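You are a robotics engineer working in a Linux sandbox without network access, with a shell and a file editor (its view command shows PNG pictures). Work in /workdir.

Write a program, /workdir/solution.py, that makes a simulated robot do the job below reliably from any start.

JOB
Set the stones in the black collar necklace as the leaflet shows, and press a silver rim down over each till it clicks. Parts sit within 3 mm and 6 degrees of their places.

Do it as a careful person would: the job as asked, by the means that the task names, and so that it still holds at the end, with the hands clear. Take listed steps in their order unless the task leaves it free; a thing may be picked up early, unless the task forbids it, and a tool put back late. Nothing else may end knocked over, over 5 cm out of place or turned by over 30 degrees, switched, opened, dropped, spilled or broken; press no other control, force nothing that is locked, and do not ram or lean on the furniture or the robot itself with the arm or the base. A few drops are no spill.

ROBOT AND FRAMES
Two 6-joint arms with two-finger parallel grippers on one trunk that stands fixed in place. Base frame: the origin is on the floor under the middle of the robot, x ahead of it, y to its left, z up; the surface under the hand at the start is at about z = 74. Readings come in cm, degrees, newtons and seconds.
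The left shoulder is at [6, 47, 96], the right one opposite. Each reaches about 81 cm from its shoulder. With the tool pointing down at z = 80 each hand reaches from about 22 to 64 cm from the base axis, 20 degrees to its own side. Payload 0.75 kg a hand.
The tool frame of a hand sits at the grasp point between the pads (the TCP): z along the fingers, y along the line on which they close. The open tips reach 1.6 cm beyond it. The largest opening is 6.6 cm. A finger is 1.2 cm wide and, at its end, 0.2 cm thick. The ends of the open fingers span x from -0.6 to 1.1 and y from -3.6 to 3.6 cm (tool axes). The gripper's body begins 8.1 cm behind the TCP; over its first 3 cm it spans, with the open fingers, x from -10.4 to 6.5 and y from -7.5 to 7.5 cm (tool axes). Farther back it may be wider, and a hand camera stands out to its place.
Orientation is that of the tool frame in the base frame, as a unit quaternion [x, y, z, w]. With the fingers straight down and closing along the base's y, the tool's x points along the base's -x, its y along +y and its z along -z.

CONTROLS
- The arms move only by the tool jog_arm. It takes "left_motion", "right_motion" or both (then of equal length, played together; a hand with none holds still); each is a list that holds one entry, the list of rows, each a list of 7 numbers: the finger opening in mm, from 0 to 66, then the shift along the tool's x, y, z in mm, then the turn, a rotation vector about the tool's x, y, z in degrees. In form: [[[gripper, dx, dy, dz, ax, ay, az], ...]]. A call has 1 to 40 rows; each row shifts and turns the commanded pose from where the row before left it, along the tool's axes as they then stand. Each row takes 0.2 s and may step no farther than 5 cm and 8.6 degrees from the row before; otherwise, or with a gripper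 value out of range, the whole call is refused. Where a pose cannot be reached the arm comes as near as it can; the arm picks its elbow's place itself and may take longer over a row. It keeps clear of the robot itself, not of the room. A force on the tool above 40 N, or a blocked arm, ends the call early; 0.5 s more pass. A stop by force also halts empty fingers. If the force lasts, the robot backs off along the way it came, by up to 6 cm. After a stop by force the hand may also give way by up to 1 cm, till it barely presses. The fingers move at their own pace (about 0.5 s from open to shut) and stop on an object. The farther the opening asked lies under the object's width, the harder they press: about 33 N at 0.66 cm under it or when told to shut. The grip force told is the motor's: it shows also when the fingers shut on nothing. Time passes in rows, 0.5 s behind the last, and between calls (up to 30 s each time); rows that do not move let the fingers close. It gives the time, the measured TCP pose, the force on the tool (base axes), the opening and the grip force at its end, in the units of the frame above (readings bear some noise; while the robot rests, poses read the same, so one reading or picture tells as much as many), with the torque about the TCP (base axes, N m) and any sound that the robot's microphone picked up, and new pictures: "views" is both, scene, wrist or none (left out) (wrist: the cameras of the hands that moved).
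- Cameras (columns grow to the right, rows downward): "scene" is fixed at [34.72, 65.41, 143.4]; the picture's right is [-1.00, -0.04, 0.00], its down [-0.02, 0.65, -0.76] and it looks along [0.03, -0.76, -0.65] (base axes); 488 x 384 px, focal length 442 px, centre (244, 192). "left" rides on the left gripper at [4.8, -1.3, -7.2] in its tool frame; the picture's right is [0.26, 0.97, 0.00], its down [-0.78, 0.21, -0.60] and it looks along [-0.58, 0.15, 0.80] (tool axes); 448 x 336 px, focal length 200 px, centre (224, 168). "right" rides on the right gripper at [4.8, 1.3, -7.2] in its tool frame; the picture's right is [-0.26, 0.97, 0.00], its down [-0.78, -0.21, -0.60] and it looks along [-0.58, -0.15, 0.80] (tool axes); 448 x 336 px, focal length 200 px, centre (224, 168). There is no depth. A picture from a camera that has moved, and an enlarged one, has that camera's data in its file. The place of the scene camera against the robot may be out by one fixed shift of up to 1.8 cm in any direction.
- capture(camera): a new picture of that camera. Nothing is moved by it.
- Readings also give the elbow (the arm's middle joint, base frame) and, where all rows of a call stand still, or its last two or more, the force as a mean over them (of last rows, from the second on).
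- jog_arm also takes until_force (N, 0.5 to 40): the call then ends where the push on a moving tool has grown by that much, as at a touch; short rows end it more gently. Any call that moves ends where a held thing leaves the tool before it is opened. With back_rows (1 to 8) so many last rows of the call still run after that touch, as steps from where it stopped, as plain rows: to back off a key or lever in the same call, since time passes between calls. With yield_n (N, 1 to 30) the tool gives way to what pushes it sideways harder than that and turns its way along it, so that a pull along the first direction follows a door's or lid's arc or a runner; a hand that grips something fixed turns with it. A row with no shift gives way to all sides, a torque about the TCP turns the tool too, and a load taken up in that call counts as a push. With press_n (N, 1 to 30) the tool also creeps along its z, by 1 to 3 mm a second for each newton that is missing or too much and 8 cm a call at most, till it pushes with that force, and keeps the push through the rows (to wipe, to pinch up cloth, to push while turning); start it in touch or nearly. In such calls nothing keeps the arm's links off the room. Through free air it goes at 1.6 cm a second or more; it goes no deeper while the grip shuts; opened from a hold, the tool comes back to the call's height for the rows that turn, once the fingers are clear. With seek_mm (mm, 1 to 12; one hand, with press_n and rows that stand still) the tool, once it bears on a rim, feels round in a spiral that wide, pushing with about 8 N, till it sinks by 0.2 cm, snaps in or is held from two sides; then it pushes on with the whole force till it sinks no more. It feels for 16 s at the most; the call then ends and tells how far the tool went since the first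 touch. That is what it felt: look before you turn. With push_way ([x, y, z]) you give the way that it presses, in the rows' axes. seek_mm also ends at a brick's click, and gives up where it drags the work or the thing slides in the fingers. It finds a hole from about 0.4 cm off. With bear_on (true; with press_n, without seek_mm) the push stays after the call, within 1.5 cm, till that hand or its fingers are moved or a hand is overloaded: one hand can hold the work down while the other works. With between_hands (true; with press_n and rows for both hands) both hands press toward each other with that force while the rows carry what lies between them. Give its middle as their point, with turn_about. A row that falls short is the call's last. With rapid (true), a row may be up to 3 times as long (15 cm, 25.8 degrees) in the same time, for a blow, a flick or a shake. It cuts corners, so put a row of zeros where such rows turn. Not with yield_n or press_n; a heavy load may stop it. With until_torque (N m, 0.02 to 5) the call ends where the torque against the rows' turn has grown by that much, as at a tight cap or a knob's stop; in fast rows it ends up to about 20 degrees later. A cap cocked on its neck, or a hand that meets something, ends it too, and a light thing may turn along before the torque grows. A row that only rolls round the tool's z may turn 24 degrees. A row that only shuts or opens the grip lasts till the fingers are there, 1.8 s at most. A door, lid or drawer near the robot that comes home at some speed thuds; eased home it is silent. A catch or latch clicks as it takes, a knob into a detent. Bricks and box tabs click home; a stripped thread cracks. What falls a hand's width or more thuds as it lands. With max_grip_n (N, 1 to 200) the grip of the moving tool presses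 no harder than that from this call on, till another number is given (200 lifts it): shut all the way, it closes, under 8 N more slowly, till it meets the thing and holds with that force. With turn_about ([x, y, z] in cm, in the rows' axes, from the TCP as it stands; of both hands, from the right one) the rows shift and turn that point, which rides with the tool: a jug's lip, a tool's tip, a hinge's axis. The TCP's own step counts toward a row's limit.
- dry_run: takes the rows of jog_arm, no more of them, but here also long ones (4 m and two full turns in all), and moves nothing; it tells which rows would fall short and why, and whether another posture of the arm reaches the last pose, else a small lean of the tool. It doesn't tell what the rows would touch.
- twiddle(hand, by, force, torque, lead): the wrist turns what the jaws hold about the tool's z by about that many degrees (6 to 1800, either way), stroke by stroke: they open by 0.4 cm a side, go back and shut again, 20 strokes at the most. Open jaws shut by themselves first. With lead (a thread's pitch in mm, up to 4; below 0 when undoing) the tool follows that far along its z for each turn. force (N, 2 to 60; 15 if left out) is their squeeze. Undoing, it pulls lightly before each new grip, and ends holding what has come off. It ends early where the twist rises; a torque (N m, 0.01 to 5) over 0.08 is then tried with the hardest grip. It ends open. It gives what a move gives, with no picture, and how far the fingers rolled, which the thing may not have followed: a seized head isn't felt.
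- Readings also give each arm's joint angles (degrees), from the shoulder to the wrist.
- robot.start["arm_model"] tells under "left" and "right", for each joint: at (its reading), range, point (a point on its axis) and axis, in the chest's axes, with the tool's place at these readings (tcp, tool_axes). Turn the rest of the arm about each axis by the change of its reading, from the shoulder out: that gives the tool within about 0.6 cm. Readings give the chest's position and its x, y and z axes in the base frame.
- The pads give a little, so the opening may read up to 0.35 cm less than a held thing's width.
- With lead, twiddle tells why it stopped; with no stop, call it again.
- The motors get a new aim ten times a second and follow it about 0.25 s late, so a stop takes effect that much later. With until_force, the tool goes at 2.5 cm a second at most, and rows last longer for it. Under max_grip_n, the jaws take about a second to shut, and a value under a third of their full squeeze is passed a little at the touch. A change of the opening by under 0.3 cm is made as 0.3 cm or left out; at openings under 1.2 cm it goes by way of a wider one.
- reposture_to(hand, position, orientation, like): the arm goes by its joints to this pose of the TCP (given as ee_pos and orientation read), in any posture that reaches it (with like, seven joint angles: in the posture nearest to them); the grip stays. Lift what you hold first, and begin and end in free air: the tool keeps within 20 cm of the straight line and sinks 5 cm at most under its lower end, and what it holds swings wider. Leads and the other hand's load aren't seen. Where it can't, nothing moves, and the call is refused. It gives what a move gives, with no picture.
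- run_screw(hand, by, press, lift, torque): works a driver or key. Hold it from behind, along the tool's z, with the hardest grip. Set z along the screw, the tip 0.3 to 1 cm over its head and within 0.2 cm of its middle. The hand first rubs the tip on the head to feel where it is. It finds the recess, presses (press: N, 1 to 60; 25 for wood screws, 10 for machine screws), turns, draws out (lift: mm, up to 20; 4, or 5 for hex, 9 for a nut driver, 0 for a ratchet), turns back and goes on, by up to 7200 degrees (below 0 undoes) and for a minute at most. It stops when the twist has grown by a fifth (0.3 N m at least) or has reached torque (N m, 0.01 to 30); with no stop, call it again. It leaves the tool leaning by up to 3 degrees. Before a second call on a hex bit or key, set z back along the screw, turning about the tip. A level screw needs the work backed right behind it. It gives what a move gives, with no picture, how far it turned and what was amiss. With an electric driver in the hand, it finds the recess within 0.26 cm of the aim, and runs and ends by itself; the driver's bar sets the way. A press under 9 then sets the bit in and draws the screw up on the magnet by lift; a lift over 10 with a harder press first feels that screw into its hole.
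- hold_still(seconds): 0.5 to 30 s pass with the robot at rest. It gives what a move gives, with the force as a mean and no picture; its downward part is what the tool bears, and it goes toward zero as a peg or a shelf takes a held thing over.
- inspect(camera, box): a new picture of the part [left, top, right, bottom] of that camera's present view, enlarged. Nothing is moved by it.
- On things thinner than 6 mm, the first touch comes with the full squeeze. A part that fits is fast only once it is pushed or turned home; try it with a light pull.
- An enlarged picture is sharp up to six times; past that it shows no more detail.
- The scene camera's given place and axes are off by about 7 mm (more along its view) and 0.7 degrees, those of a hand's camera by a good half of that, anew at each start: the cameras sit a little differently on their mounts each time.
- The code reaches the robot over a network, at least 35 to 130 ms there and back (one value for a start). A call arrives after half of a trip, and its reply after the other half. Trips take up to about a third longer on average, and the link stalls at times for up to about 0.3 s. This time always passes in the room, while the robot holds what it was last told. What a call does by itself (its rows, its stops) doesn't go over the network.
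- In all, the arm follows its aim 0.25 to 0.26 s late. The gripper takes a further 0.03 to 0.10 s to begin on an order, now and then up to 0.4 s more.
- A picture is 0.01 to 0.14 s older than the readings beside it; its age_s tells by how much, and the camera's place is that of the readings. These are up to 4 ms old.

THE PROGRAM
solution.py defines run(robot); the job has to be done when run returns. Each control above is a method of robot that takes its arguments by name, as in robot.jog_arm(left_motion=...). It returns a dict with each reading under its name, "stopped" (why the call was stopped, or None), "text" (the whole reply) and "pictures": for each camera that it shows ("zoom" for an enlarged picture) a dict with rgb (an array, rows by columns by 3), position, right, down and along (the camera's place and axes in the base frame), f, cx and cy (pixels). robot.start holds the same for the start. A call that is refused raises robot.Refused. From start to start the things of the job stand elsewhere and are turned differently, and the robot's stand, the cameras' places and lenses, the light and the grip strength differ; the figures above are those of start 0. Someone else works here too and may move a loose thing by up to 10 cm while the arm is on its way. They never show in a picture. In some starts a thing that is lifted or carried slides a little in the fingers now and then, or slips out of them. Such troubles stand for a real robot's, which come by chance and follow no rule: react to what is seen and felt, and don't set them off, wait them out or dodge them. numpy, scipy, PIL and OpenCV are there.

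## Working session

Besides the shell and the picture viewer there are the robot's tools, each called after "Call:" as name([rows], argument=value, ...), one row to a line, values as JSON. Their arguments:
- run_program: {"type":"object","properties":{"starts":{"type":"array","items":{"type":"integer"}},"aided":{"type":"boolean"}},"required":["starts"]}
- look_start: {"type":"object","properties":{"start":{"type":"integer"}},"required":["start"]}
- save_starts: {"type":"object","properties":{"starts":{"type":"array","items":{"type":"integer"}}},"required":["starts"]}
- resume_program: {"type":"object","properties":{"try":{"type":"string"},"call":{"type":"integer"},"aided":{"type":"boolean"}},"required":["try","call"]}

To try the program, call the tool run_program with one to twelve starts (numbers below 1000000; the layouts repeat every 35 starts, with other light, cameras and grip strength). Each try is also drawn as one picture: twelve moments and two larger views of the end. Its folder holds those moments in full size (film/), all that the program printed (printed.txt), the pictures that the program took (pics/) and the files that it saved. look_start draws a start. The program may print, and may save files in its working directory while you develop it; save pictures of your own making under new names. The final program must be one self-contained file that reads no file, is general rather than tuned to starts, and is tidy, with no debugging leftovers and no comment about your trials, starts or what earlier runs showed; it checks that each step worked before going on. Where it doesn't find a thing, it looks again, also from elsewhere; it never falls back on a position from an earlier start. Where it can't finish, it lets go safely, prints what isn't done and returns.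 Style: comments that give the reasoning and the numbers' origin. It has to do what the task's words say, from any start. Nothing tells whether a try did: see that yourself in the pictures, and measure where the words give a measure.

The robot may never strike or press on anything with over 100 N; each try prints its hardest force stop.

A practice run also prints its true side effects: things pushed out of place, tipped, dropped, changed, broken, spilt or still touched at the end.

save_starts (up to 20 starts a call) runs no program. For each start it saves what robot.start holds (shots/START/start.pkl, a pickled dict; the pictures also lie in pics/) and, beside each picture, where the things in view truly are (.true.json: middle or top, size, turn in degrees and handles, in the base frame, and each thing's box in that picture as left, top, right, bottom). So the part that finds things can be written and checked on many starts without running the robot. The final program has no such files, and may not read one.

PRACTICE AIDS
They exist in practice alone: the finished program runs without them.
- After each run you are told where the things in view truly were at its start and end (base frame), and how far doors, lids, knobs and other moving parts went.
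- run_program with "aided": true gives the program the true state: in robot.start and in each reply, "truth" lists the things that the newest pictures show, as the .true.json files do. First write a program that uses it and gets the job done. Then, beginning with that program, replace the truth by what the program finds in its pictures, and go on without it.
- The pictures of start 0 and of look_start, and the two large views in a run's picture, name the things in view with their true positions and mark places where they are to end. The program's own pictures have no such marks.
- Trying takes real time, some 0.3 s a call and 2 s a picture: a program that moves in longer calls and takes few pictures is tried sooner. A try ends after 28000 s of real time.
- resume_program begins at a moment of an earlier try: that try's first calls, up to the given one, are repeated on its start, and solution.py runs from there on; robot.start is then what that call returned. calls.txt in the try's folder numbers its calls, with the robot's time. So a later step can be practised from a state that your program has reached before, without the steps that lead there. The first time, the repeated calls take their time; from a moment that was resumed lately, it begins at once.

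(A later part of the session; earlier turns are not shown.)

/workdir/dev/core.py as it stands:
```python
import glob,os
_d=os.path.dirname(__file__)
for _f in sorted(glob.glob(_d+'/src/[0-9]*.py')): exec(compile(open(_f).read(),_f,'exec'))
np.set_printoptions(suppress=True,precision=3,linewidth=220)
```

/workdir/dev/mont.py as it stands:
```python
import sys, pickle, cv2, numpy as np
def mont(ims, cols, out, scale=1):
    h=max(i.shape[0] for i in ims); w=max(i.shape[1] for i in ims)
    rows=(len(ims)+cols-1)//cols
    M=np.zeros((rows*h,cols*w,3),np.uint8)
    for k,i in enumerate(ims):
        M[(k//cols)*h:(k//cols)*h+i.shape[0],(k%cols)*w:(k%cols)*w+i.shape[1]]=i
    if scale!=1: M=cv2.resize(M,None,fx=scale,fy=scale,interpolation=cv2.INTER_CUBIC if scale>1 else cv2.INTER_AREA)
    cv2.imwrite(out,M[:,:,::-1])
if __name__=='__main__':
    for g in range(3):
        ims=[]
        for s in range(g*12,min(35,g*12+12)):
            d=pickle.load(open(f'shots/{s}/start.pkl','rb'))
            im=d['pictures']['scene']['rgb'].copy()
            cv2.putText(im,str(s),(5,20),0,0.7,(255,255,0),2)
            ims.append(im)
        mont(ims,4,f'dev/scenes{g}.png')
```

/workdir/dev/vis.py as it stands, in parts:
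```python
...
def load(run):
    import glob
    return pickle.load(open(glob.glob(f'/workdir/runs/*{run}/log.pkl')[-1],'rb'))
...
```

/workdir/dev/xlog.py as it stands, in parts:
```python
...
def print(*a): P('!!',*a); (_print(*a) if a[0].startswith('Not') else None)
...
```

```bash
cd /workdir; ls; ls runs 2>/dev/null | tail -30; cat dev/rep.sh; cat dev/xlog.py; cat dev/show.py
```

```text
dev
pics
runs
shots
solution.py
start0
023_start17
024_start0
024_start12
024_start13
024_start33
025_start0
025_start10
025_start12
025_start13
025_start21
025_start33
026_start13
027_start10
027_start12
027_start13
027_start15
027_start2
027_start31
028_start11
028_start14
028_start18
028_start19
028_start20
028_start22
028_start23
028_start4
028_start5
028_start6
028_start8
028_start9
#!/bin/bash
# short report of a run's logs
for d in /workdir/runs/$1_start*; do echo "== ${d##*/} $(tail -1 $d/out.txt | cut -c1-60)"; grep -E "LAY|!!|HALT|SITS False|NOWAY|examined (False|True False)|tips False|Error" $d/out.txt | sed 's/Trying again: //' | cut -c1-${2:-130}; done
# ---- development logging only
import pickle,time,traceback,functools
np.set_printoptions(suppress=True,precision=2,linewidth=220)
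OUT=open('out.txt','w',buffering=1); LOG=[]; JOB=[None]; _print=print
def now(): return max(a.reply['time'] for a in JOB[0].arms) if JOB[0] else 0
def P(*a): _print('%4.0f'%now(),*a,file=OUT)
def print(*a): P('!!',*a); (_print(*a) if a[0].startswith('Not') else None)
def pack(pic): return dict(shot=dict(jpg=cv2.imencode('.png',pic.rgb)[1],f=pic.focal,cx=pic.centre[0]+.5,cy=pic.centre[1]+.5),pose=pic.pose,free=np.packbits(pic.free),tool=pic.tool,q=pic.q)
def keep(tag,pics,**k):
    LOG.append(dict(tag=tag,t=now(),pics=[pack(p) for p in pics],collar=JOB[0].room.collar,side=JOB[0].arm.side,**k)); return '#%d'%(len(LOG)-1)
def tr(name,pt,r=2.5):
    T=[t for t in JOB[0].arm.reply.get('truth',[]) if t['name'].endswith(name.split()[-1]) and np.linalg.norm(np.array(t['centre'])-pt)<r]
    return ' '.join('<%s %s T%s>'%(t['name'].split()[0],t['centre'],t['tilt']) for t in T)
def wrap(owner,name,after=None,before=None):
    f=getattr(owner,name) if owner else globals()[name]
    @functools.wraps(f)
    def g(*a,**k):
        if before: before(*a,**k)
        r=f(*a,**k)
        if after: after(r,*a,**k)
        return r
    if owner: setattr(owner,name,g)
    else: globals()[name]=g
def fs(f): return '%.2f/%.1f'%(f.matched/max(f.length,.01),f.length)
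def ps(p): return '%s %s T%.0f'%(p.kind.name,p.middle.round(1),p.tilt)
wrap(Job,'__init__',lambda r,s,robot: JOB.__setitem__(0,s))
wrap(None,'fit_mount',lambda r,a: r or P('mount failed',a.side))
wrap(None,'search_collar',lambda r,pic,*a: r or P('no collar',keep('nocollar',[pic])))
wrap(Lookout,'get_ready',lambda r,s: P('ready',s.room.collar[0],*[a.offsets.round(1) for a in s.arms]))
wrap(None,'spot_parts',lambda r,pic,room,mid,oc: keep('tile',[pic],pt=mid))
wrap(Lookout,'survey',lambda r,s,m,rad,*a: P('survey',m,rad,'; '.join('%s %.0f,%.0f T%.0f m%.0f'%(p.kind.name[:2]+p.kind.name.split()[1][:3],*p.middle[:2],p.tilt,p.merit) for p in s.room.parts if not p.cup)))
def _id(r,pics,room,kinds,point,axes,reach,count):
    if len(pics)>1: P(' identify',keep('examine',pics,kinds=[k.name for k in kinds],pt=point,best=(r[0][0].name,[f.pose for f in r[0][1]])),' | '.join('%s T%.0f m%.1f'%(k.name[:6],angle_between(f[0].pose[1][:,2],UP),sum(map(merit,f))) for k,f in r[:3]),*map(fs,r[0][1]))
wrap(None,'identify',_id)
wrap(None,'recognise',lambda r,*a: P('  recognised',r[0].name,'T%.0f lead %.1f'%(angle_between(r[1][0].pose[1][:,2],UP),r[2])))
wrap(Lookout,'examine',lambda r,s,p: P('examined',r,p.examined,ps(p),tr(p.kind.name,p.middle)))
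def _plan(r,s):
    if r: P('PLAN',ps(s.part),'cup',s.cup.angle,r.arm.side,'cost %.1f slant %.0f lean %.0f'%(r.cost,slant_of(s.part.axis@r.axes),slant_of(r.axes[2])),'pad',r.pad,'open %.1f'%r.opening)
wrap(Planner,'best',_plan)
CTX=['']
def ctx(n): return lambda *a,**k: CTX.__setitem__(0,n)
def _refit(r,pic,kind,pose,reach,spread):
    n=keep(CTX[0],[pic],kind=kind.name,fit=r.pose,prior=pose); d=twist_between(pose,r.pose)
    if CTX[0]!='watch': P('  refit',CTX[0],n,fs(r),d[:3],'%.1f'%angle_between(pose[1][:,2],r.pose[1][:,2]))
    else:
        st=align(pic,lambda at: kind.outline(at,pic.pose[0]),pose,[.01]*3+[.1]*3,[1.5]); W[:]=[n,fs(st),fs(r),'%.2f %.0f'%(np.linalg.norm(d[:3]),angle_between(pose[1][:,2],r.pose[1][:,2]))]
W=[]
wrap(None,'refit',_refit)
wrap(Setter,'take',lambda r,s,p,pl: P('  took w %.2f'%(s.arm.width-2*p.kind.radius),'off pad',grip_point(s.held)-pl.pad,'tipgap %.2f'%tip_heights(ORIGIN,s.arm.width,s.held).min()),ctx('take'))
wrap(Setter,'lift',lambda r,s: P('  lifted',*W,'tipgap %.2f'%tip_heights(ORIGIN,s.arm.width,s.held).min()),ctx('lift'))
H=[None]
wrap(Setter,'watch_hold',lambda r,s,pic: (s.held is not H[0] or not r) and P('  HOLD slid',s.held is not H[0],'known',r,*W),lambda s,pic:(ctx('watch')(),H.__setitem__(0,s.held)))
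CUP=[None]
def _track(r,arm,room,pic):
    s=JOB[0]
    if CUP[0]: P('   over',*(W if s.part else [keep('overp',[pic],pt=CUP[0].pose(r.pose)[0])]),'collar',fs(r),relative(CUP[0].pose(r.pose),compose(pic.tool,s.held))[0])
    else: P('   collar',fs(r),r.pose[0]-room.collar[0])
wrap(None,'track_collar',_track)
wrap(Setter,'line_up',lambda *a: CUP.__setitem__(0,None),lambda s,cup,*a: CUP.__setitem__(0,cup))
wrap(Job,'recover',None,lambda *a: CUP.__setitem__(0,None))
PU=[]; P0=[None]
def _push(r,a,n,anchor):
    d=a.pose[0]-P0[0]; PU.append('%d:z%.2f,xy%.2f,F%.0f/%.0f%s'%(n,d[2],np.hypot(*d[:2]),np.hypot(*a.force[:2]),a.force[2],' SNAP'*a.clicked))
wrap(Arm,'push',_push,lambda a,n,anchor: n==3 and (P0.__setitem__(0,a.pose[0]),PU.clear()))
_send=Arm.send
def send(a,*x,**k):
    try: return _send(a,*x,**k)
    except Halted as e: P('  HALT',str(e)[:90],a.force,'heard',a.reply.get('heard'),a.pose[0]); raise
Arm.send=send
wrap(Setter,'press',lambda r,s,rim,goal,pushes: P('  press','tips' if len(pushes)>2 else 'grip',rim.fast,*PU,tr('rim',rim.pose[0],2)))
wrap(None,'pressing',lambda r,arms,room,rim,out: P('PRESS',rim.kind.name,'cup',rim.cup.angle,r and '%s lean %.0f cost %.1f'%(r.arm.side,slant_of(r.axes[2]),r.cost)))
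wrap(None,'colour_miss',lambda r,pic,k,pose: P('   colour %.2f'%r,k.name,keep('colour',[pic],kind=k.name,fit=pose,prior=pose)))
wrap(Setter,'sits_in',lambda r,s,pic,k,cup: P('  SITS',r,k.name,tr(k.name,cup.pose(s.room.collar)[0],1.5)),ctx('sits'))
class Abort(Exception): pass
FAILS=[0]
def _budget(s,*a):
    if FAILS[0]>MAXFAIL or now()>MAXTIME: raise Abort('budget')
MAXFAIL,MAXTIME=9,1500
wrap(Job,'step',None,_budget)
wrap(Job,'recover',None,lambda *a: FAILS.__setitem__(0,FAILS[0]+1))
wrap(Setter,'lay_down',lambda r,s,put: P('  laid',tr('stone',put.spot),tr('rim',put.spot)),lambda s,put: P('  LAY',put.spot,'tilt',put.tilt,'lean %.0f'%slant_of(put.axes[2]),'cost %.1f'%put.cost))
wrap(None,'way_to',lambda r,arm,room,goal: r is None and P('  NOWAY',arm.side,arm.q,goal,'head',room.headroom(arm.pose).round(2),room.headroom(forward(arm.side,goal+arm.offsets)).round(2),'leaflet',room.leaflet,'off',arm.offsets))
import io,base64
KINDS={k.name:k for k in STONES+SPARES+RIMS}; STATES={}
def snapshot(s,*a):
    class Pk(pickle.Pickler):
        def persistent_id(self,o): return o.name if isinstance(o,Kind) else 'robot' if o is s.robot else None
    def slim(d): return {k:v for k,v in d.items() if k not in('reply','full_view')}|dict(reply=dict(time=d['reply']['time']),full_view={k:v for k,v in d['full_view'].items() if k!='rgb'})
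    f=io.BytesIO(); Pk(f).dump(dict(arms=[slim(a.__dict__) for a in s.arms],arm=s.arms.index(s.arm),room=s.room.__dict__|dict(cups=[c.__dict__ for c in s.room.cups],parts=[p.__dict__|dict(cup=p.cup and s.room.cups.index(p.cup)) for p in s.room.parts]),lost=s.lost_at))
    STATES[CALLS[0]]=f.getvalue(); P('STEP call',CALLS[0])
def restore(robot,blob):
    class Up(pickle.Unpickler):
        def persistent_load(self,n): return robot if n=='robot' else KINDS[n]
    d=Up(io.BytesIO(base64.b64decode(blob))).load(); s=Job.__new__(Job); JOB[0]=s; s.robot=robot; s.arms=[]
    for a in d['arms']:
        arm=Arm.__new__(Arm); arm.__dict__.update(a); arm.full_view['rgb']=np.zeros((336,448,3)); s.arms.append(arm)
    s.arm=s.arms[d['arm']]; s.room=room=Room(d['room']['collar']); room.leaflet=d['room']['leaflet']
    room.parts=[Part(**p|dict(cup=None if p['cup'] is None else room.cups[p['cup']])) for p in d['room']['parts']]
    s.part=s.held=None; s.lost_at=d['lost']; return s
wrap(Job,'step',None,snapshot)
CALLS=[0]; RESUME=None
class Counting:
    def __init__(s,r): s.r=r; s.start=r.start; s.Refused=r.Refused
    def __getattr__(s,n):
        def f(**k):
            CALLS[0]+=1; return getattr(s.r,n)(**k)
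        return f
_run=run
def go_on(job):
    job.finish(STONES+RIMS); job.attempt(job.clear_hands)
def run(robot):
    robot=Counting(robot)
    try:
        if RESUME: CALLS[0]=RESUME[0]; go_on(restore(robot,RESUME[1]))
        else: _run(robot)
        P('END')
    except Abort: P('ABORT'); _print('abort')
    except BaseException: P(traceback.format_exc()); raise
    finally: pickle.dump(LOG,open('log.pkl','wb')); pickle.dump(STATES,open('states.pkl','wb'))
import sys
from vis import *
from mont import mont
# show.py run half cols ids...   (half=0: whole picture; negative: no overlay)
ims=[]; half=float(sys.argv[2]); L=load(sys.argv[1])
for a in sys.argv[4:]:
    if '_' in a: L=load(a); continue
    e=L[int(a)]
    for i,pp in enumerate(e['pics']):
        p=unpack(pp); outs=[]; pt=e.get('pt')
        if 'fit' in e: outs=[K[e['kind']].outline(e['fit'],p.pose[0])]; pt=grip_point(e['fit'])
        if 'best' in e: outs=[K[e['best'][0]].outline(e['best'][1][i],p.pose[0])]; pt=grip_point(e['best'][1][i])
        s=3 if half else 1; im=draw(p,outs if half>=0 else [],s)
        if half: im=around(im,p,pt,abs(half),s)
        cv2.putText(im,a+e['tag'],(3,14),0,.5,(255,255,0),1); ims.append(im)
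mont(ims,int(sys.argv[3]),'m.png',1)
```

```bash
cd /workdir/runs; awk '$1>=505 && $1<=580' 028_start11/out.txt | cut -c1-260; echo; echo =====18;  awk '$1>=690 && $1<=1060' 028_start18/out.txt | grep -v "over \|identify" | cut -c1-260
```

```text
 505    over #95 0.81/6.8 0.83/6.9 0.03 1 collar 0.84/13.7 [-0.14  0.09  1.33]
 507    over #96 0.81/6.8 0.83/6.9 0.05 2 collar 0.85/13.3 [0.13 0.06 0.98]
 508    over #97 0.81/6.8 0.81/6.9 0.04 1 collar 0.85/13.0 [0.16 0.1  0.93]
 509    over #98 0.74/6.7 0.68/6.9 0.16 3 collar 0.78/13.9 [-0.05 -0.03  0.82]
 514    collar 0.86/13.8 [0.02 0.06 0.04]
 514    colour 0.07 tiny blue stone #99
 514   SITS True tiny blue stone <tiny [54.8, -12.6, 76.0] T0>
 516    collar 0.89/94.9 [ 0.09 -0.09 -0.05]
 516    colour 0.07 small red stone #100
 516    colour 0.04 small red stone #101
 516    colour 0.01 large purple stone #102
 516    colour 0.10 tiny blue stone #103
 516    colour 0.03 tiny blue stone #104
 516    colour 0.07 medium teal stone #105
 516    colour 0.04 medium teal stone #106
 516 STEP call 317
 524  identify #107 large  T33 m1.9 | large  T149 m-2.2 | small  T115 m-3.0 0.49/30.2 0.37/23.5
 524   recognised large rim T33 lead 4.7
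 524 examined True True large rim [ 52.2 -33.3  75.2] T33 <large [52.2, -33.5, 75.3] T32>
 524 PLAN large rim [ 52.2 -33.3  75.2] T33 cup 0 right cost 3.1 slant 21 lean -12 pad [0.02 0.   1.4 ] open 4.6
 532   refit take #108 0.68/28.7 [ 0.13 -0.14  0.49] 2.2
 534   refit take #109 0.68/28.6 [ 0.02  0.06 -0.11] 1.4
 541   HALT stopped in row 3 (right hand): the force on the tool passed its limit at 40 N (the reading [-0.3 -0.5 -0.2] heard None [ 52.61 -33.8   77.39]
 541 !! Trying again: stopped in row 3 (right hand): the force on the tool passed its limit at 40 N (the readings are from after the stop); the commanded pose is now the measured one.
 545 STEP call 333
 552  identify #110 large  T29 m9.3 | large  T135 m0.4 | large  T38 m-0.5 0.45/29.9 0.69/27.2
 552   recognised large rim T29 lead 9.1
 552 examined True True large rim [ 51.7 -33.4  75.2] T29 <large [51.7, -33.7, 75.2] T28>
 552 PLAN large rim [ 51.7 -33.4  75.2] T29 cup 0 right cost 4.6 slant 12 lean 41 pad [0.02 0.   1.38] open 4.6
 560   refit take #111 0.58/28.6 [ 0.15 -0.14  0.43] 1.4
 562   refit take #112 0.60/28.9 [ 0.01 -0.01 -0.02] 1.9
 566   took w -0.11 off pad [-0.02  0.   -0.04] tipgap 0.21
 570   refit lift #113 0.60/25.1 [ 0.02 -0.02 -0.01] 0.3
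 570   lifted #114 0.59/25.1 0.59/25.1 0.00 0 tipgap 0.20
 580    over #115 0.55/25.1 0.64/25.2 0.18 1 collar 0.78/35.6 [-0.02  0.02  3.73]

=====18
 694   recognised small rim T41 lead 12.2
 694 examined True True small rim [46.6 -4.6 75.2] T41 <small [45.9, -4.0, 75.2] T42>
 694 PLAN small rim [46.6 -4.6 75.2] T41 cup 51.45 right cost 17.9 slant 27 lean -14 pad [-0.   0.   1.4] open 3.9
 704   refit take #156 0.61/22.3 [-0.22  0.02  0.18] 3.9
 705   refit take #157 0.70/20.8 [ 0.03 -0.    0.08] 4.5
 711   took w -0.13 off pad [-0.02  0.   -0.05] tipgap 0.22
 714   refit lift #158 0.57/17.8 [ 0.   -0.01 -0.01] 1.4
 714   lifted #159 0.57/17.9 0.57/17.9 0.05 1 tipgap 0.20
 714   LAY [30.    0.   74.51] tilt 0 lean 27 cost 15.0
 728   laid  <small [29.4, 0.4, 74.4] T0>
 728 STEP call 471
 736   recognised small rim T1 lead 8.4
 736 examined True True small rim [30.1  0.1 74.5] T0 <small [29.4, 0.4, 74.4] T0>
 736 PLAN small rim [30.1  0.1 74.5] T0 cup 51.45 left cost 3.1 slant 30 lean 30 pad [-0.   0.   1.4] open 3.9
 746   refit take #161 0.59/21.9 [-0.08  0.03 -0.03] 0.4
 747   refit take #162 0.62/20.8 [0.01 0.   0.05] 0.3
 753   took w -0.08 off pad [0.06 0.   0.05] tipgap 0.27
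 756   refit lift #163 0.64/18.3 [0.08 0.05 0.1 ] 1.4
 756   lifted #164 0.65/18.2 0.65/18.2 0.10 7 tipgap 0.14
 781   press grip False 3:z-0.03,xy0.01,F13/9 8:z-0.02,xy0.05,F4/12 13:z-0.09,xy0.02,F4/18 <small [57.6, 11.2, 76.2] T9>
 781    collar 0.76/41.9 [-0.15  0.11 -0.15]
 781   refit sits #168 0.69/19.9 [ 0.28 -0.28  0.19] 1.8
 781   SITS False small rim <small [57.6, 11.2, 76.2] T9>
 783    collar 0.73/63.1 [0.04 0.   0.  ]
 783   refit sits #169 0.65/22.8 [ 0.31 -0.3  -0.  ] 1.5
 783   SITS False small rim <small [57.6, 11.2, 76.2] T9>
 783 !! Trying again: the small rim doesn't sit right.
 785 STEP call 506
 793   recognised small rim T11 lead 6.9
 793 examined True True small rim [58.3 10.6 76.3] T11 <small [57.6, 11.2, 76.2] T9>
 793 PLAN small rim [58.3 10.6 76.3] T11 cup 51.45 left cost 6.6 slant 33 lean 24 pad [-0.   0.   1.4] open 3.9
 801   refit take #171 0.63/22.0 [-0.02  0.01  0.25] 2.4
 803   refit take #172 0.60/21.7 [-0.03 -0.03 -0.12] 1.8
 809   took w -0.14 off pad [-0.1   0.    0.08] tipgap 0.37
 812   refit lift #173 0.68/18.0 [-0.12  0.04  0.02] 4.1
 812   lifted #174 0.67/17.9 0.67/17.7 0.01 0 tipgap 0.30
 834   press grip True 3:z-0.01,xy0.03,F1/8 8:z-0.03,xy0.10,F4/14 13:z-0.19,xy0.18,F4/16 SNAP <small [57.3, 11.2, 75.9] T0>
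 834    collar 0.86/33.7 [ 0.04 -0.08  0.1 ]
 834   refit sits #180 0.82/21.9 [0.02 0.04 0.17] 1.7
 834   SITS True small rim <small [57.3, 11.2, 75.9] T0>
 836    collar 0.83/135.1 [ 0.04  0.04 -0.05]
 836    colour 0.04 tiny blue stone #181
 836    colour 0.08 tiny blue stone #182
 836 STEP call 544
 849   recognised tiny rim T1 lead 8.4
 849 examined True True tiny rim [ 61.5 -15.9  75.6] T0 <tiny [61.0, -15.0, 75.5] T0>
 849 PLAN tiny rim [ 61.5 -15.9  75.6] T0 cup -73.95 right cost 8.2 slant 39 lean 39 pad [-0.   0.   1.4] open 3.6
 856   refit take #184 0.67/18.7 [ 0.03 -0.13  0.34] 0.2
 858   refit take #185 0.66/18.6 [ 0.    0.01 -0.07] 0.3
 863   took w -0.11 off pad [ 0.03  0.   -0.02] tipgap 0.22
 868   refit lift #186 0.68/15.3 [0.03 0.04 0.03] 0.5
 868   lifted #187 0.68/15.3 0.62/15.9 0.07 3 tipgap 0.19
 888   press grip True 3:z-0.03,xy0.08,F3/9 8:z-0.12,xy0.16,F22/11 SNAP <tiny [59.5, -2.6, 75.9] T0>
 888    collar 0.89/46.7 [ 0.07 -0.05 -0.  ]
 888   refit sits #194 0.72/18.7 [ 0.02 -0.05  0.21] 1.6
 888   SITS True tiny rim <tiny [59.5, -2.6, 75.9] T0>
 888 STEP call 581
 905   recognised large rim T91 lead 0.1
 905 examined True True large rim [19.7  2.7 75.7] T91 
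 905 STEP call 586
 920   recognised small rim T105 lead 1.0
 920 examined True False small rim [20.4 -5.5 75.4] T105 
 920 STEP call 590
 931   recognised large rim T89 lead 1.1
 931 examined True False large rim [19.  -6.6 75.7] T89 
 931 STEP call 594
 945   recognised tiny rim T90 lead 0.7
 945 examined False False tiny rim [19.3 -5.2 75.2] T90 
 945 STEP call 598
 953 survey [19.31 -5.22 75.22] 13 meyel 53,24 T1 m7; larim 20,3 T91 minf; larim 20,-7 T93 m2; smgre 66,28 T2 m6; larim 20,7 T86 m3; merim 20,-1 T86 m4
 963   recognised small rim T91 lead 0.9
 963 examined True False small rim [19.4 -2.  75.4] T91 
 963 STEP call 606
 975   recognised large rim T90 lead 0.5
 975 examined True False large rim [20.2 -2.1 75.7] T90 
 975 STEP call 610
 995   recognised large rim T90 lead 2.1
 995 examined True True large rim [18.9 -1.9 75.7] T90 
 995 STEP call 615
1006   recognised small rim T90 lead 9.5
1006 examined True True small rim [20.1  7.9 75.4] T90 
1006 STEP call 619
1017   recognised large rim T107 lead 2.1
1017 examined True True large rim [20.3 -7.1 75.8] T107 
1017 STEP call 623
```

```bash
cd /workdir/runs; awk '$1>=735 && $1<=1190' 028_start22/out.txt | grep -v "over \|identify" | cut -c1-260; ls 028_start22 028_start22/film
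```

```text
 737   refit take #154 0.67/21.7 [-0.13 -0.09  0.18] 0.3
 738   refit take #155 0.65/21.7 [-0.01 -0.01 -0.02] 0.4
 744   took w -0.06 off pad [0.06 0.   0.13] tipgap 0.31
 747   refit lift #156 0.52/18.9 [-0.01  0.05 -0.03] 3.8
 747   lifted #157 0.51/18.9 0.54/19.1 0.02 2 tipgap 0.28
 772   press grip False 3:z-0.18,xy0.04,F22/8 8:z-0.19,xy0.09,F2/12 13:z-0.56,xy0.36,F3/16 <small [52.5, 6.7, 76.3] T17>
 772    collar 0.80/32.4 [ 0.02 -0.17 -0.05]
 772   refit sits #164 0.47/22.0 [0.43 0.71 0.01] 0.7
 772   SITS False small rim <small [52.5, 6.7, 76.3] T17>
 774    collar 0.68/37.5 [ 0.06  0.1  -0.29]
 774   refit sits #165 0.39/23.1 [0.52 0.75 0.04] 0.9
 774   SITS False small rim <small [52.5, 6.7, 76.3] T17>
 774 !! Trying again: the small rim doesn't sit right.
 776 STEP call 495
 783   recognised small rim T18 lead 5.9
 783 examined True True small rim [53.4  6.6 76.2] T18 <small [52.5, 6.7, 76.3] T17>
 783 PLAN small rim [53.4  6.6 76.2] T18 cup 51.45 right cost 26.4 slant 60 lean 42 pad [-0.    0.    1.36] open 3.9
 791   refit take #167 0.60/22.2 [-0.06 -0.12  0.2 ] 0.5
 793   refit take #168 0.59/22.5 [-0.02  0.01 -0.05] 0.6
 799   took w -0.06 off pad [-0.1   0.   -0.02] tipgap 0.33
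 803   refit lift #169 0.53/19.4 [ 0.02 -0.01 -0.03] 1.7
 803   lifted #170 0.53/19.4 0.53/19.4 0.01 0 tipgap 0.31
 803   LAY [30.    0.   74.85] tilt -20 lean 40 cost 20.2
 818   laid  <small [29.3, 0.2, 74.4] T0>
 818 STEP call 519
 826   recognised small rim T1 lead 10.4
 826 examined True True small rim [ 63.  -26.9  75.5] T0 <small [62.3, -26.7, 75.5] T0>
 826 PLAN small rim [ 63.  -26.9  75.5] T0 cup -51.45 right cost 2.8 slant 27 lean 27 pad [-0.   0.   1.4] open 3.9
 837   refit take #172 0.64/21.8 [-0.   -0.03  0.29] 0.9
 838   refit take #173 0.68/20.7 [-0.01  0.03 -0.14] 0.3
 844   took w -0.06 off pad [-0.05  0.    0.04] tipgap 0.31
 847   refit lift #174 0.57/17.7 [ 0.03 -0.01  0.13] 1.2
 847   lifted #175 0.57/17.9 0.58/18.3 0.18 5 tipgap 0.15
 869   press grip False 3:z-0.03,xy0.05,F10/8 8:z-0.05,xy0.04,F8/12 13:z-0.34,xy0.19,F12/17 <small [52.0, -6.2, 76.1] T0>
 869    collar 0.82/40.7 [-0.13  0.03 -0.11]
 869   refit sits #180 0.74/20.6 [-0.04 -0.05  0.09] 2.1
 869   SITS True small rim <small [52.0, -6.2, 76.1] T0>
 869 STEP call 552
 869 PRESS small rim cup -51.45 right lean 21 cost 1.7
 886   press tips True 3:z-0.04,xy0.02,F10/8 10:z-0.11,xy0.07,F12/14 SNAP <small [52.1, -6.2, 75.9] T0>
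 886    collar 0.80/44.0 [ 0.04 -0.03  0.01]
 886   refit sits #184 0.77/16.6 [ 0.03 -0.02  0.14] 1.9
 886   SITS True small rim <small [52.1, -6.2, 75.9] T0>
 886 STEP call 567
 895   recognised small rim T0 lead 8.0
 895 examined True True small rim [30.   0.4 74.4] T0 <small [29.3, 0.2, 74.4] T0>
 895 PLAN small rim [30.   0.4 74.4] T0 cup 51.45 left cost 3.2 slant 27 lean 27 pad [-0.   0.   1.4] open 3.9
 904   refit take #186 0.73/20.6 [ 0.14 -0.12  0.28] 0.4
 906   refit take #187 0.70/20.8 [0.   0.04 0.  ] 0.2
 911   took w -0.06 off pad [-0.06  0.    0.25] tipgap 0.50
 914   refit lift #188 0.64/18.5 [ 0.01 -0.01  0.08] 1.1
 914   lifted #189 0.63/18.4 0.64/18.5 0.04 2 tipgap 0.41
 939   press grip False 3:z-0.02,xy0.02,F9/10 8:z-0.09,xy0.11,F13/13 13:z-0.37,xy0.26,F4/16 <small [52.2, 6.2, 76.1] T0>
 939    collar 0.74/37.1 [0.11 0.03 0.14]
 939   refit sits #196 0.79/20.8 [ 0.   -0.01  0.13] 1.2
 939   SITS True small rim <small [52.2, 6.2, 76.1] T0>
 939 STEP call 605
 939 PRESS small rim cup 51.45 left lean 21 cost 1.9
 958   press tips True 3:z-0.14,xy0.07,F10/7 10:z-0.16,xy0.08,F11/14 16:z-0.26,xy0.09,F10/20 SNAP <small [52.2, 6.2, 75.9] T0>
 958    collar 0.82/37.9 [-0.04  0.07  0.06]
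 958   refit sits #201 0.70/19.8 [ 0.04 -0.   -0.14] 3.0
 958   SITS True small rim <small [52.2, 6.2, 75.9] T0>
 960    collar 0.74/98.8 [0.   0.01 0.04]
 960    colour inf tiny blue stone #202
 963    collar 0.79/27.5 [0.08 0.03 0.12]
 963    colour 0.03 tiny blue stone #203
 963   SITS True tiny blue stone <tiny [54.8, -7.6, 76.0] T0>
 963    colour 0.04 tiny blue stone #204
 963 STEP call 627
 971   recognised tiny rim T1 lead 0.2
 971 examined True False tiny rim [ 39.1 -19.3  74.4] T0 <tiny [38.3, -19.4, 74.4] T0>
 971 STEP call 631
 987   recognised tiny rim T1 lead 8.6
 987 examined True True tiny rim [ 38.9 -19.3  74.4] T0 <tiny [38.3, -19.4, 74.4] T0>
 987 PLAN tiny rim [ 38.9 -19.3  74.4] T0 cup 73.95 right cost 17.4 slant -9 lean -9 pad [0.64 0.   1.38] open 3.6
1001   refit take #207 0.72/19.3 [ 0.13 -0.02  0.16] 0.8
1003   refit take #208 0.65/19.7 [-0.01 -0.02 -0.03] 1.0
1008   took w -0.05 off pad [ 0.02  0.   -0.08] tipgap 0.18
1011   refit lift #209 0.51/16.3 [-0.03  0.01 -0.03] 1.6
1011   lifted #210 0.51/16.3 0.52/16.2 0.02 0 tipgap 0.17
1011   LAY [30.    0.   74.42] tilt 0 lean -10 cost 14.9
1029   laid  <tiny [29.5, 0.2, 74.4] T0>
1029 STEP call 658
1036   recognised tiny rim T0 lead 8.2
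1036 examined True True tiny rim [ 49.4 -32.6  74.4] T0 <tiny [48.7, -32.5, 74.4] T0>
1036 PLAN tiny rim [ 49.4 -32.6  74.4] T0 cup -73.95 right cost 2.5 slant 27 lean 27 pad [-0.   0.   1.4] open 3.6
1043   refit take #212 0.71/18.7 [-0.1   0.07  0.23] 0.5
1045   refit take #213 0.71/17.6 [-0.04 -0.03 -0.14] 0.2
1051   took w -0.05 off pad [0.   0.   0.02] tipgap 0.27
1054   refit lift #214 0.61/15.2 [0.01 0.02 0.08] 0.3
1054   lifted #215 0.61/15.2 0.61/15.2 0.00 0 tipgap 0.18
1080   press grip False 3:z0.00,xy0.01,F6/10 8:z-0.04,xy0.01,F2/13 13:z-0.14,xy0.14,F5/17 <tiny [55.0, -7.4, 76.2] T10>
1080    collar 0.84/27.4 [-0.21 -0.07 -0.09]
1080   refit sits #220 0.69/18.6 [0.31 0.21 0.15] 2.7
1080   SITS False tiny rim <tiny [55.0, -7.4, 76.2] T10>
1082    collar 0.77/46.2 [ 0.04  0.05 -0.05]
1082   refit sits #221 0.69/19.5 [0.28 0.28 0.03] 2.1
1082   SITS False tiny rim <tiny [55.0, -7.4, 76.2] T10>
1082 !! Trying again: the tiny rim doesn't sit right.
1083 STEP call 694
1092   recognised tiny rim T10 lead 9.6
1092 examined True True tiny rim [55.7 -7.5 76.2] T10 <tiny [55.0, -7.4, 76.2] T10>
1092 PLAN tiny rim [55.7 -7.5 76.2] T10 cup -73.95 right cost 4.3 slant 33 lean 24 pad [-0.   0.   1.4] open 3.6
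1099   refit take #223 0.63/18.9 [-0.03 -0.06  0.21] 0.5
1101   refit take #224 0.63/18.7 [-0.02 -0.04 -0.04] 1.2
1108   took w -0.12 off pad [-0.21  0.    0.15] tipgap 0.50
1111   refit lift #225 0.53/14.9 [ 0.08 -0.02  0.1 ] 3.3
1111   lifted #226 0.52/14.8 0.53/14.8 0.05 1 tipgap 0.31
1134   press grip True 3:z-0.04,xy0.01,F1/7 8:z-0.40,xy0.23,F4/14 SNAP <tiny [54.8, -7.5, 75.9] T0>
1134    collar 0.79/27.6 [ 0.03 -0.05 -0.05]
1134   refit sits #234 0.72/18.5 [-0.02 -0.04  0.16] 1.5
1134   SITS True tiny rim <tiny [54.8, -7.5, 75.9] T0>
1134 STEP call 733
1142   recognised tiny rim T1 lead 9.3
1142 examined True True tiny rim [30.2  0.4 74.4] T0 <tiny [29.5, 0.2, 74.4] T0>
1142 PLAN tiny rim [30.2  0.4 74.4] T0 cup 73.95 left cost 2.6 slant 27 lean 27 pad [-0.   0.   1.4] open 3.6
1151   refit take #236 0.74/17.5 [ 0.06 -0.1   0.29] 0.1
1152   refit take #237 0.71/17.7 [-0.01 -0.01 -0.01] 0.3
1157   took w -0.07 off pad [0.08 0.   0.03] tipgap 0.24
1160   refit lift #238 0.64/15.2 [0.08 0.03 0.02] 0.4
1160   lifted #239 0.65/15.2 0.67/15.2 0.05 2 tipgap 0.21
1183   press grip True 3:z-0.27,xy0.17,F19/7 8:z-0.42,xy0.26,F3/12 SNAP <tiny [54.9, 7.6, 75.9] T0>
1183    collar 0.73/21.0 [-0.05  0.03  0.11]
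1183   refit sits #243 0.72/17.6 [ 0.   -0.    0.22] 0.9
1183   SITS True tiny rim <tiny [54.9, 7.6, 75.9] T0>
1190 END
028_start22:
calls.txt
film
film.png
log.pkl
out.txt
pics
printed.txt
solution.py
states.pkl

028_start22/film:
00_0s.png
01_47s.png
02_99s.png
03_146s.png
04_205s.png
05_295s.png
06_373s.png
07_516s.png
08_715s.png
09_882s.png
10_1032s.png
11_1190s.png
```

```bash
cd /workdir/runs; grep -n "survey" 028_start18/out.txt | cut -c1-700; awk '$1>=885' 028_start18/out.txt | grep -v "over " | cut -c1-220 | head -70; grep -c . 028_start18/out.txt
```

```text
2: 109 survey [62.76  4.27 75.11] 46 metea 39,29 T1 m8; metea 40,23 T4 m6; tiblu 52,18 T178 m5; meyel 52,23 T1 m7; larim 41,9 T3 m14; merim 19,2 T89 m3; larim 19,-4 T90 m5; larim 20,-7 T93 m2; lapur 70,30 T2 m9; smred 58,25 T177 m5; smred 71,24 T1 m6; smgre 65,28 T2 m6; tiblu 48,8 T15 m5; merim 38,0 T2 m12; smrim 47,-5 T42 m7; tirim 62,-16 T0 m8; smrim 52,-17 T1 m10; merim 53,-23 T3 m9
342: 953 survey [19.31 -5.22 75.22] 13 meyel 53,24 T1 m7; larim 20,3 T91 minf; larim 20,-7 T93 m2; smgre 66,28 T2 m6; larim 20,7 T86 m3; merim 20,-1 T86 m4
363:1217 survey [62.84  4.15 75.11] 60 meyel 52,23 T12 m9; smgre 65,28 T2 m6; tirim 19,-11 T91 m3; larim 20,33 T90 m4; larim 21,27 T90 m6; smrim 20,8 T86 m4; tirim 58,-28 T8 m9; smrim 20,-43 T86 m3; smrim 20,17 T86 m4; tirim 19,14 T88 m2; larim 20,-8 T90 m4; merim 19,-3 T175 m2
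 888   press grip True 3:z-0.03,xy0.08,F3/9 8:z-0.12,xy0.16,F22/11 SNAP <tiny [59.5, -2.6, 75.9] T0>
 888    collar 0.89/46.7 [ 0.07 -0.05 -0.  ]
 888   refit sits #194 0.72/18.7 [ 0.02 -0.05  0.21] 1.6
 888   SITS True tiny rim <tiny [59.5, -2.6, 75.9] T0>
 888 STEP call 581
 905  identify #195 medium T91 m6.5 | large  T91 m6.3 | tiny r T91 m4.3 0.41/18.4 0.75/18.2
 905   recognised large rim T91 lead 0.1
 905 examined True True large rim [19.7  2.7 75.7] T91 
 905 STEP call 586
 920  identify #196 tiny r T110 m2.2 | tiny r T89 m1.1 | medium T89 m-0.3 0.38/16.8 0.62/11.4
 920   recognised small rim T105 lead 1.0
 920 examined True False small rim [20.4 -5.5 75.4] T105 
 920 STEP call 590
 931  identify #197 large  T89 m3.8 | medium T90 m2.9 | small  T89 m2.2 0.74/12.7 0.38/28.2
 931   recognised large rim T89 lead 1.1
 931 examined True False large rim [19.  -6.6 75.7] T89 
 931 STEP call 594
 945  identify #198 tiny r T90 m3.3 | medium T90 m-0.3 | tiny r T91 m-0.4 0.41/12.1 0.61/15.8
 945   recognised tiny rim T90 lead 0.7
 945 examined False False tiny rim [19.3 -5.2 75.2] T90 
 945 STEP call 598
 953 survey [19.31 -5.22 75.22] 13 meyel 53,24 T1 m7; larim 20,3 T91 minf; larim 20,-7 T93 m2; smgre 66,28 T2 m6; larim 20,7 T86 m3; merim 20,-1 T86 m4
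 963  identify #201 small  T91 m2.8 | small  T89 m2.4 | large  T104 m2.0 0.54/10.7 0.50/13.4
 963   recognised small rim T91 lead 0.9
 963 examined True False small rim [19.4 -2.  75.4] T91 
 963 STEP call 606
 975  identify #202 small  T90 m5.7 | tiny r T91 m5.1 | large  T90 m3.4 0.82/16.6 0.34/20.1
 975   recognised large rim T90 lead 0.5
 975 examined True False large rim [20.2 -2.1 75.7] T90 
 975 STEP call 610
 995  identify #203 large  T90 m9.8 | small  T90 m7.1 | tiny r T89 m3.9 0.42/21.1 0.85/21.0
 995   recognised large rim T90 lead 2.1
 995 examined True True large rim [18.9 -1.9 75.7] T90 
 995 STEP call 615
1006  identify #204 small  T90 m4.8 | large  T90 m3.0 | tiny r T91 m2.0 0.73/14.2 0.41/19.7
1006   recognised small rim T90 lead 9.5
1006 examined True True small rim [20.1  7.9 75.4] T90 
1006 STEP call 619
1017  identify #205 large  T107 m2.7 | medium T106 m2.1 | large  T137 m0.8 0.26/25.9 0.76/17.6
1017   recognised large rim T107 lead 2.1
1017 examined True True large rim [20.3 -7.1 75.8] T107 
1017 STEP call 623
1217 survey [62.84  4.15 75.11] 60 meyel 52,23 T12 m9; smgre 65,28 T2 m6; tirim 19,-11 T91 m3; larim 20,33 T90 m4; larim 21,27 T90 m6; smrim 20,8 T86 m4; tirim 58,-28 T8 m9; smrim 20,-43 T86 m3; smrim 20,17 T86 m4; tirim
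1217 STEP call 744
1226  identify #265 tiny r T0 m8.1 | tiny r T169 m-2.5 | small  T18 m-2.7 0.65/19.4 0.56/19.7
1226   recognised tiny rim T0 lead 10.6
1226 examined True True tiny rim [ 58.4 -27.9  74.5] T0 <tiny [58.2, -27.0, 74.4] T0>
1226 PLAN tiny rim [ 58.4 -27.9  74.5] T0 cup 73.95 right cost 17.8 slant -6 lean -6 pad [0.56 0.   1.38] open 3.6
1233   refit take #266 0.61/18.8 [-0.06  0.02  0.25] 1.1
1235   refit take #267 0.63/19.7 [ 0.03 -0.03 -0.02] 0.7
1240   took w -0.07 off pad [-0.07  0.   -0.03] tipgap 0.22
1243   refit lift #268 0.57/16.0 [-0.01 -0.03  0.06] 1.4
1243   lifted #269 0.58/16.0 0.58/16.0 0.00 0 tipgap 0.16
1243   LAY [30.    0.   74.51] tilt 0 lean -4 cost 15.3
1259   laid  <tiny [29.5, 0.6, 74.4] T0>
1259 STEP call 768
1265  identify #270 tiny r T0 m7.7 | small  T15 m-1.7 | tiny r T31 m-1.8 0.60/19.7 0.59/19.2
1265   recognised tiny rim T0 lead 9.4
1265 examined True True tiny rim [30.2  0.3 74.5] T0 <tiny [29.5, 0.6, 74.4] T0>
1265 PLAN tiny rim [30.2  0.3 74.5] T0 cup 73.95 left cost 2.7 slant 30 lean 30 pad [-0.   0.   1.4] open 3.6
1275   refit take #271 0.57/18.7 [-0.08 -0.   -0.01] 0.7
1276   refit take #272 0.57/18.7 [ 0.01  0.02 -0.03] 0.3
1280   took w -0.09 off pad [-0.07  0.   -0.06] tipgap 0.24
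1284   refit lift #273 0.58/15.4 [-0.06  0.02  0.06] 0.9
1284   lifted #274 0.60/15.5 0.65/15.3 0.12 7 tipgap 0.15
1314   press grip True 3:z-0.31,xy0.22,F2/2 8:z-0.50,xy0.41,F20/9 13:z-0.59,xy0.50,F26/11 SNAP <tiny [59.9, 12.5, 75.9] T0>
1314    collar 0.79/32.0 [-0.23 -0.06 -0.18]
1314   refit sits #282 0.72/15.8 [ 0.06 -0.01  0.1 ] 1.9
1314   SITS True tiny rim <tiny [59.9, 12.5, 75.9] T0>
1320 END
397
```

View /workdir/runs/028_start18/film.png

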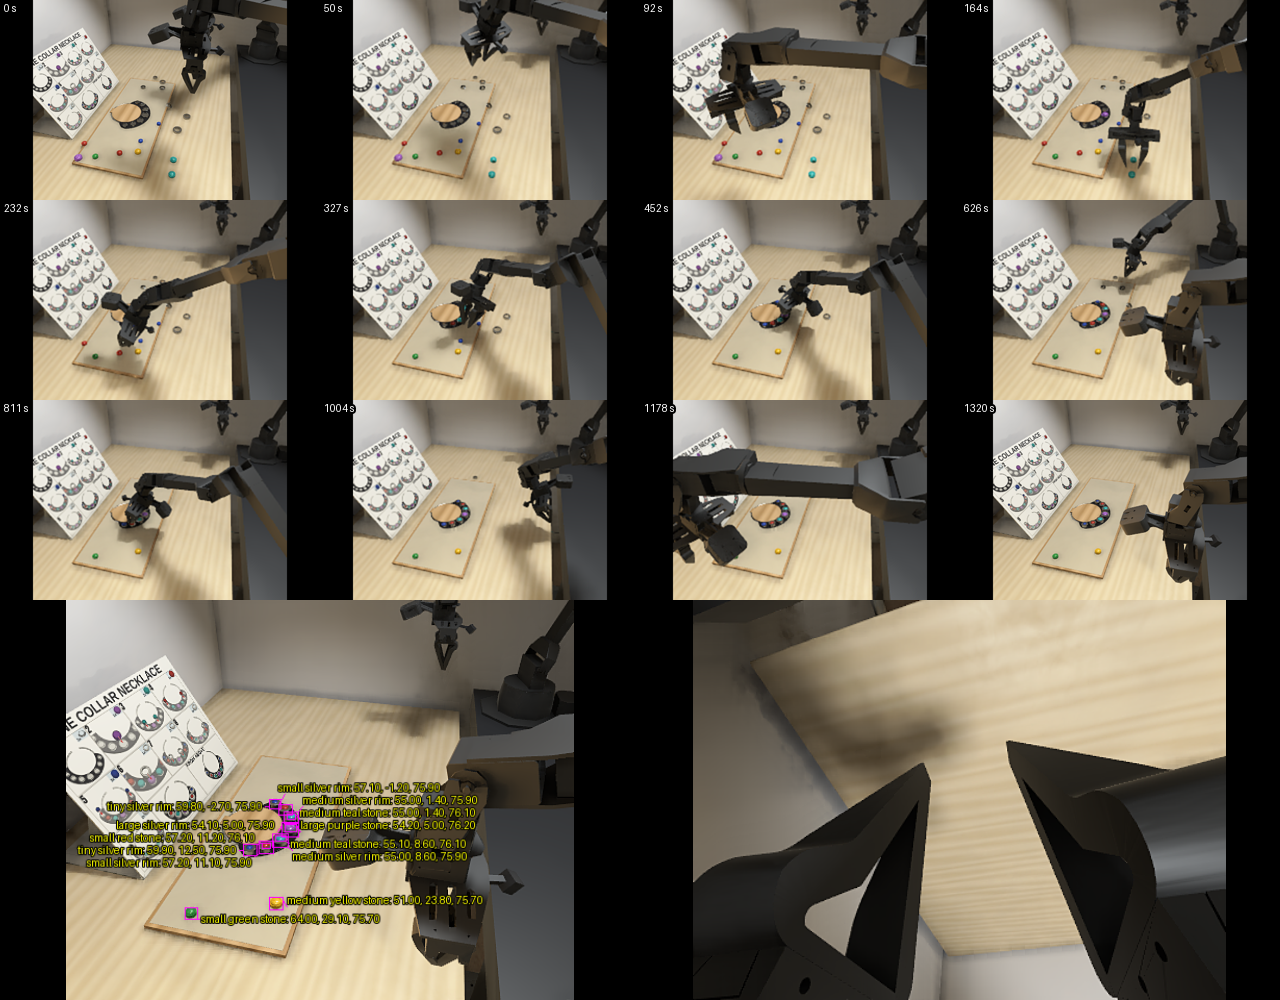

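```bash
cd /workdir/runs; for d in 027_* 028_*; do echo -n "$d: "; grep "survey" $d/out.txt | grep -oE "[a-z]{5} [0-9]+,-?[0-9]+ T[0-9]+ m[0-9a-z-]+" | awk '{split($2,a,","); if (a[1]<27) printf "%s; ", $0}'; echo; done; cd /workdir; ls shots | wc -l; python3 - <<'E'
import json,glob,numpy as np
R=[]
for f in glob.glob('/workdir/shots/*/pics/*scene*.true.json')+glob.glob('/workdir/shots/*/*scene*.true.json'):
    T=json.load(open(f))
    if isinstance(T,dict): T=T.get('things',T)
    for t in T:
        if t['name'].endswith(('stone','rim')): R.append((t.get('centre',t.get('middle'))[0],t['name'],f.split('/')[3],t.get('tilt')))
R.sort(); print(len(R)); print(R[:15]); print(R[-5:])
print(sorted(set((round(r[3]),) for r in R if r[1].endswith('rim') and r[3] is not None)))
E
```

```text
027_start10: 
027_start12: 
027_start13: 
027_start15: 
027_start2: 
027_start31: 
028_start11: 
028_start14: tiblu 26,13 T175 m4; 
028_start18: merim 19,2 T89 m3; larim 19,-4 T90 m5; larim 20,-7 T93 m2; larim 20,3 T91 minf; larim 20,-7 T93 m2; larim 20,7 T86 m3; merim 20,-1 T86 m4; tirim 19,-11 T91 m3; larim 20,33 T90 m4; larim 21,27 T90 m6; smrim 20,8 T86 m4; smrim 20,-43 T86 m3; smrim 20,17 T86 m4; tirim 19,14 T88 m2; larim 20,-8 T90 m4; merim 19,-3 T175 m2; 
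028_start19: 
028_start20: 
028_start22: 
028_start23: larim 19,5 T90 m2; 
028_start4: 
028_start5: tirim 26,-8 T6 m8; 
028_start6: 
028_start8: 
028_start9: 
35
530
[(25.6, 'tiny blue stone', '14', 0), (25.7, 'small red stone', '16', 0), (26.0, 'medium teal stone', '13', 0), (26.4, 'tiny silver rim', '5', 0), (26.8, 'medium teal stone', '25', 0), (26.8, 'tiny silver rim', '8', 0), (27.1, 'medium teal stone', '31', 0), (27.3, 'medium silver rim', '4', 0), (27.6, 'tiny blue stone', '32', 0), (27.7, 'small red stone', '14', 0), (27.7, 'small red stone', '31', 0), (27.8, 'large silver rim', '31', 0), (27.8, 'medium teal stone', '26', 0), (27.9, 'medium teal stone', '19', 0), (28.0, 'medium teal stone', '8', 0)]
[(68.0, 'tiny silver rim', '9', 0), (68.4, 'small red stone', '29', 0), (68.6, 'small red stone', '30', 0), (69.2, 'large purple stone', '18', 0), (70.4, 'small red stone', '18', 0)]
[(0,), (21,), (22,), (23,), (25,), (29,), (31,), (32,), (33,), (34,), (35,), (36,), (38,), (39,), (40,), (41,), (42,), (43,), (44,), (180,)]
```

```bash
cd /workdir/dev; python3 show.py 028_start18 4 4 195 203 204 205; cat vis.py
```

```text
from core import *
import pickle
K={k.name:k for k in RIMS+STONES+SPARES}
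def draw(pic,outlines,s=2,cols=((0,255,0),(255,0,255),(0,255,255))):
    im=cv2.resize((255*(pic.rgb/255.)**.75*(.6+.4*pic.free[...,None])).astype(np.uint8),None,fx=s,fy=s,interpolation=cv2.INTER_CUBIC)
    for o,c in zip(outlines,cols*10):
        for u in pic.project(o[0]):
            if abs(u).max()<3000: cv2.circle(im,(int((u[0]+.5)*s*16-8),int((u[1]+.5)*s*16-8)),int(7*s),c,-1,cv2.LINE_AA,4)
    return im
def campose(c): return np.array(c['position'],float),Rotation.from_matrix(np.array([c['right'],c['down'],c['along']]).T).as_matrix()
def unpack(e):
    s=dict(e['shot'])
    if 'jpg' in s: s['rgb']=cv2.imdecode(s['jpg'],1)
    p=Picture(s,e['pose']); p.free=np.unpackbits(e['free']).reshape(p.free.shape); p.tool=e['tool']; p.q=e['q']; return p
def load(run):
    import glob
    return pickle.load(open(glob.glob(f'/workdir/runs/*{run}/log.pkl')[-1],'rb'))
def around(im,pic,pt,half,s,size=300):
    u=(pic.project(pt)+.5)*s; h=int(half*pic.scale(pt)*s)
    im=cv2.copyMakeBorder(im,2000,2000,2000,2000,cv2.BORDER_CONSTANT); x,y=(u+2000).astype(int)
    return cv2.resize(im[y-h:y+h,x-h:x+h],(size,size),interpolation=cv2.INTER_AREA)
```

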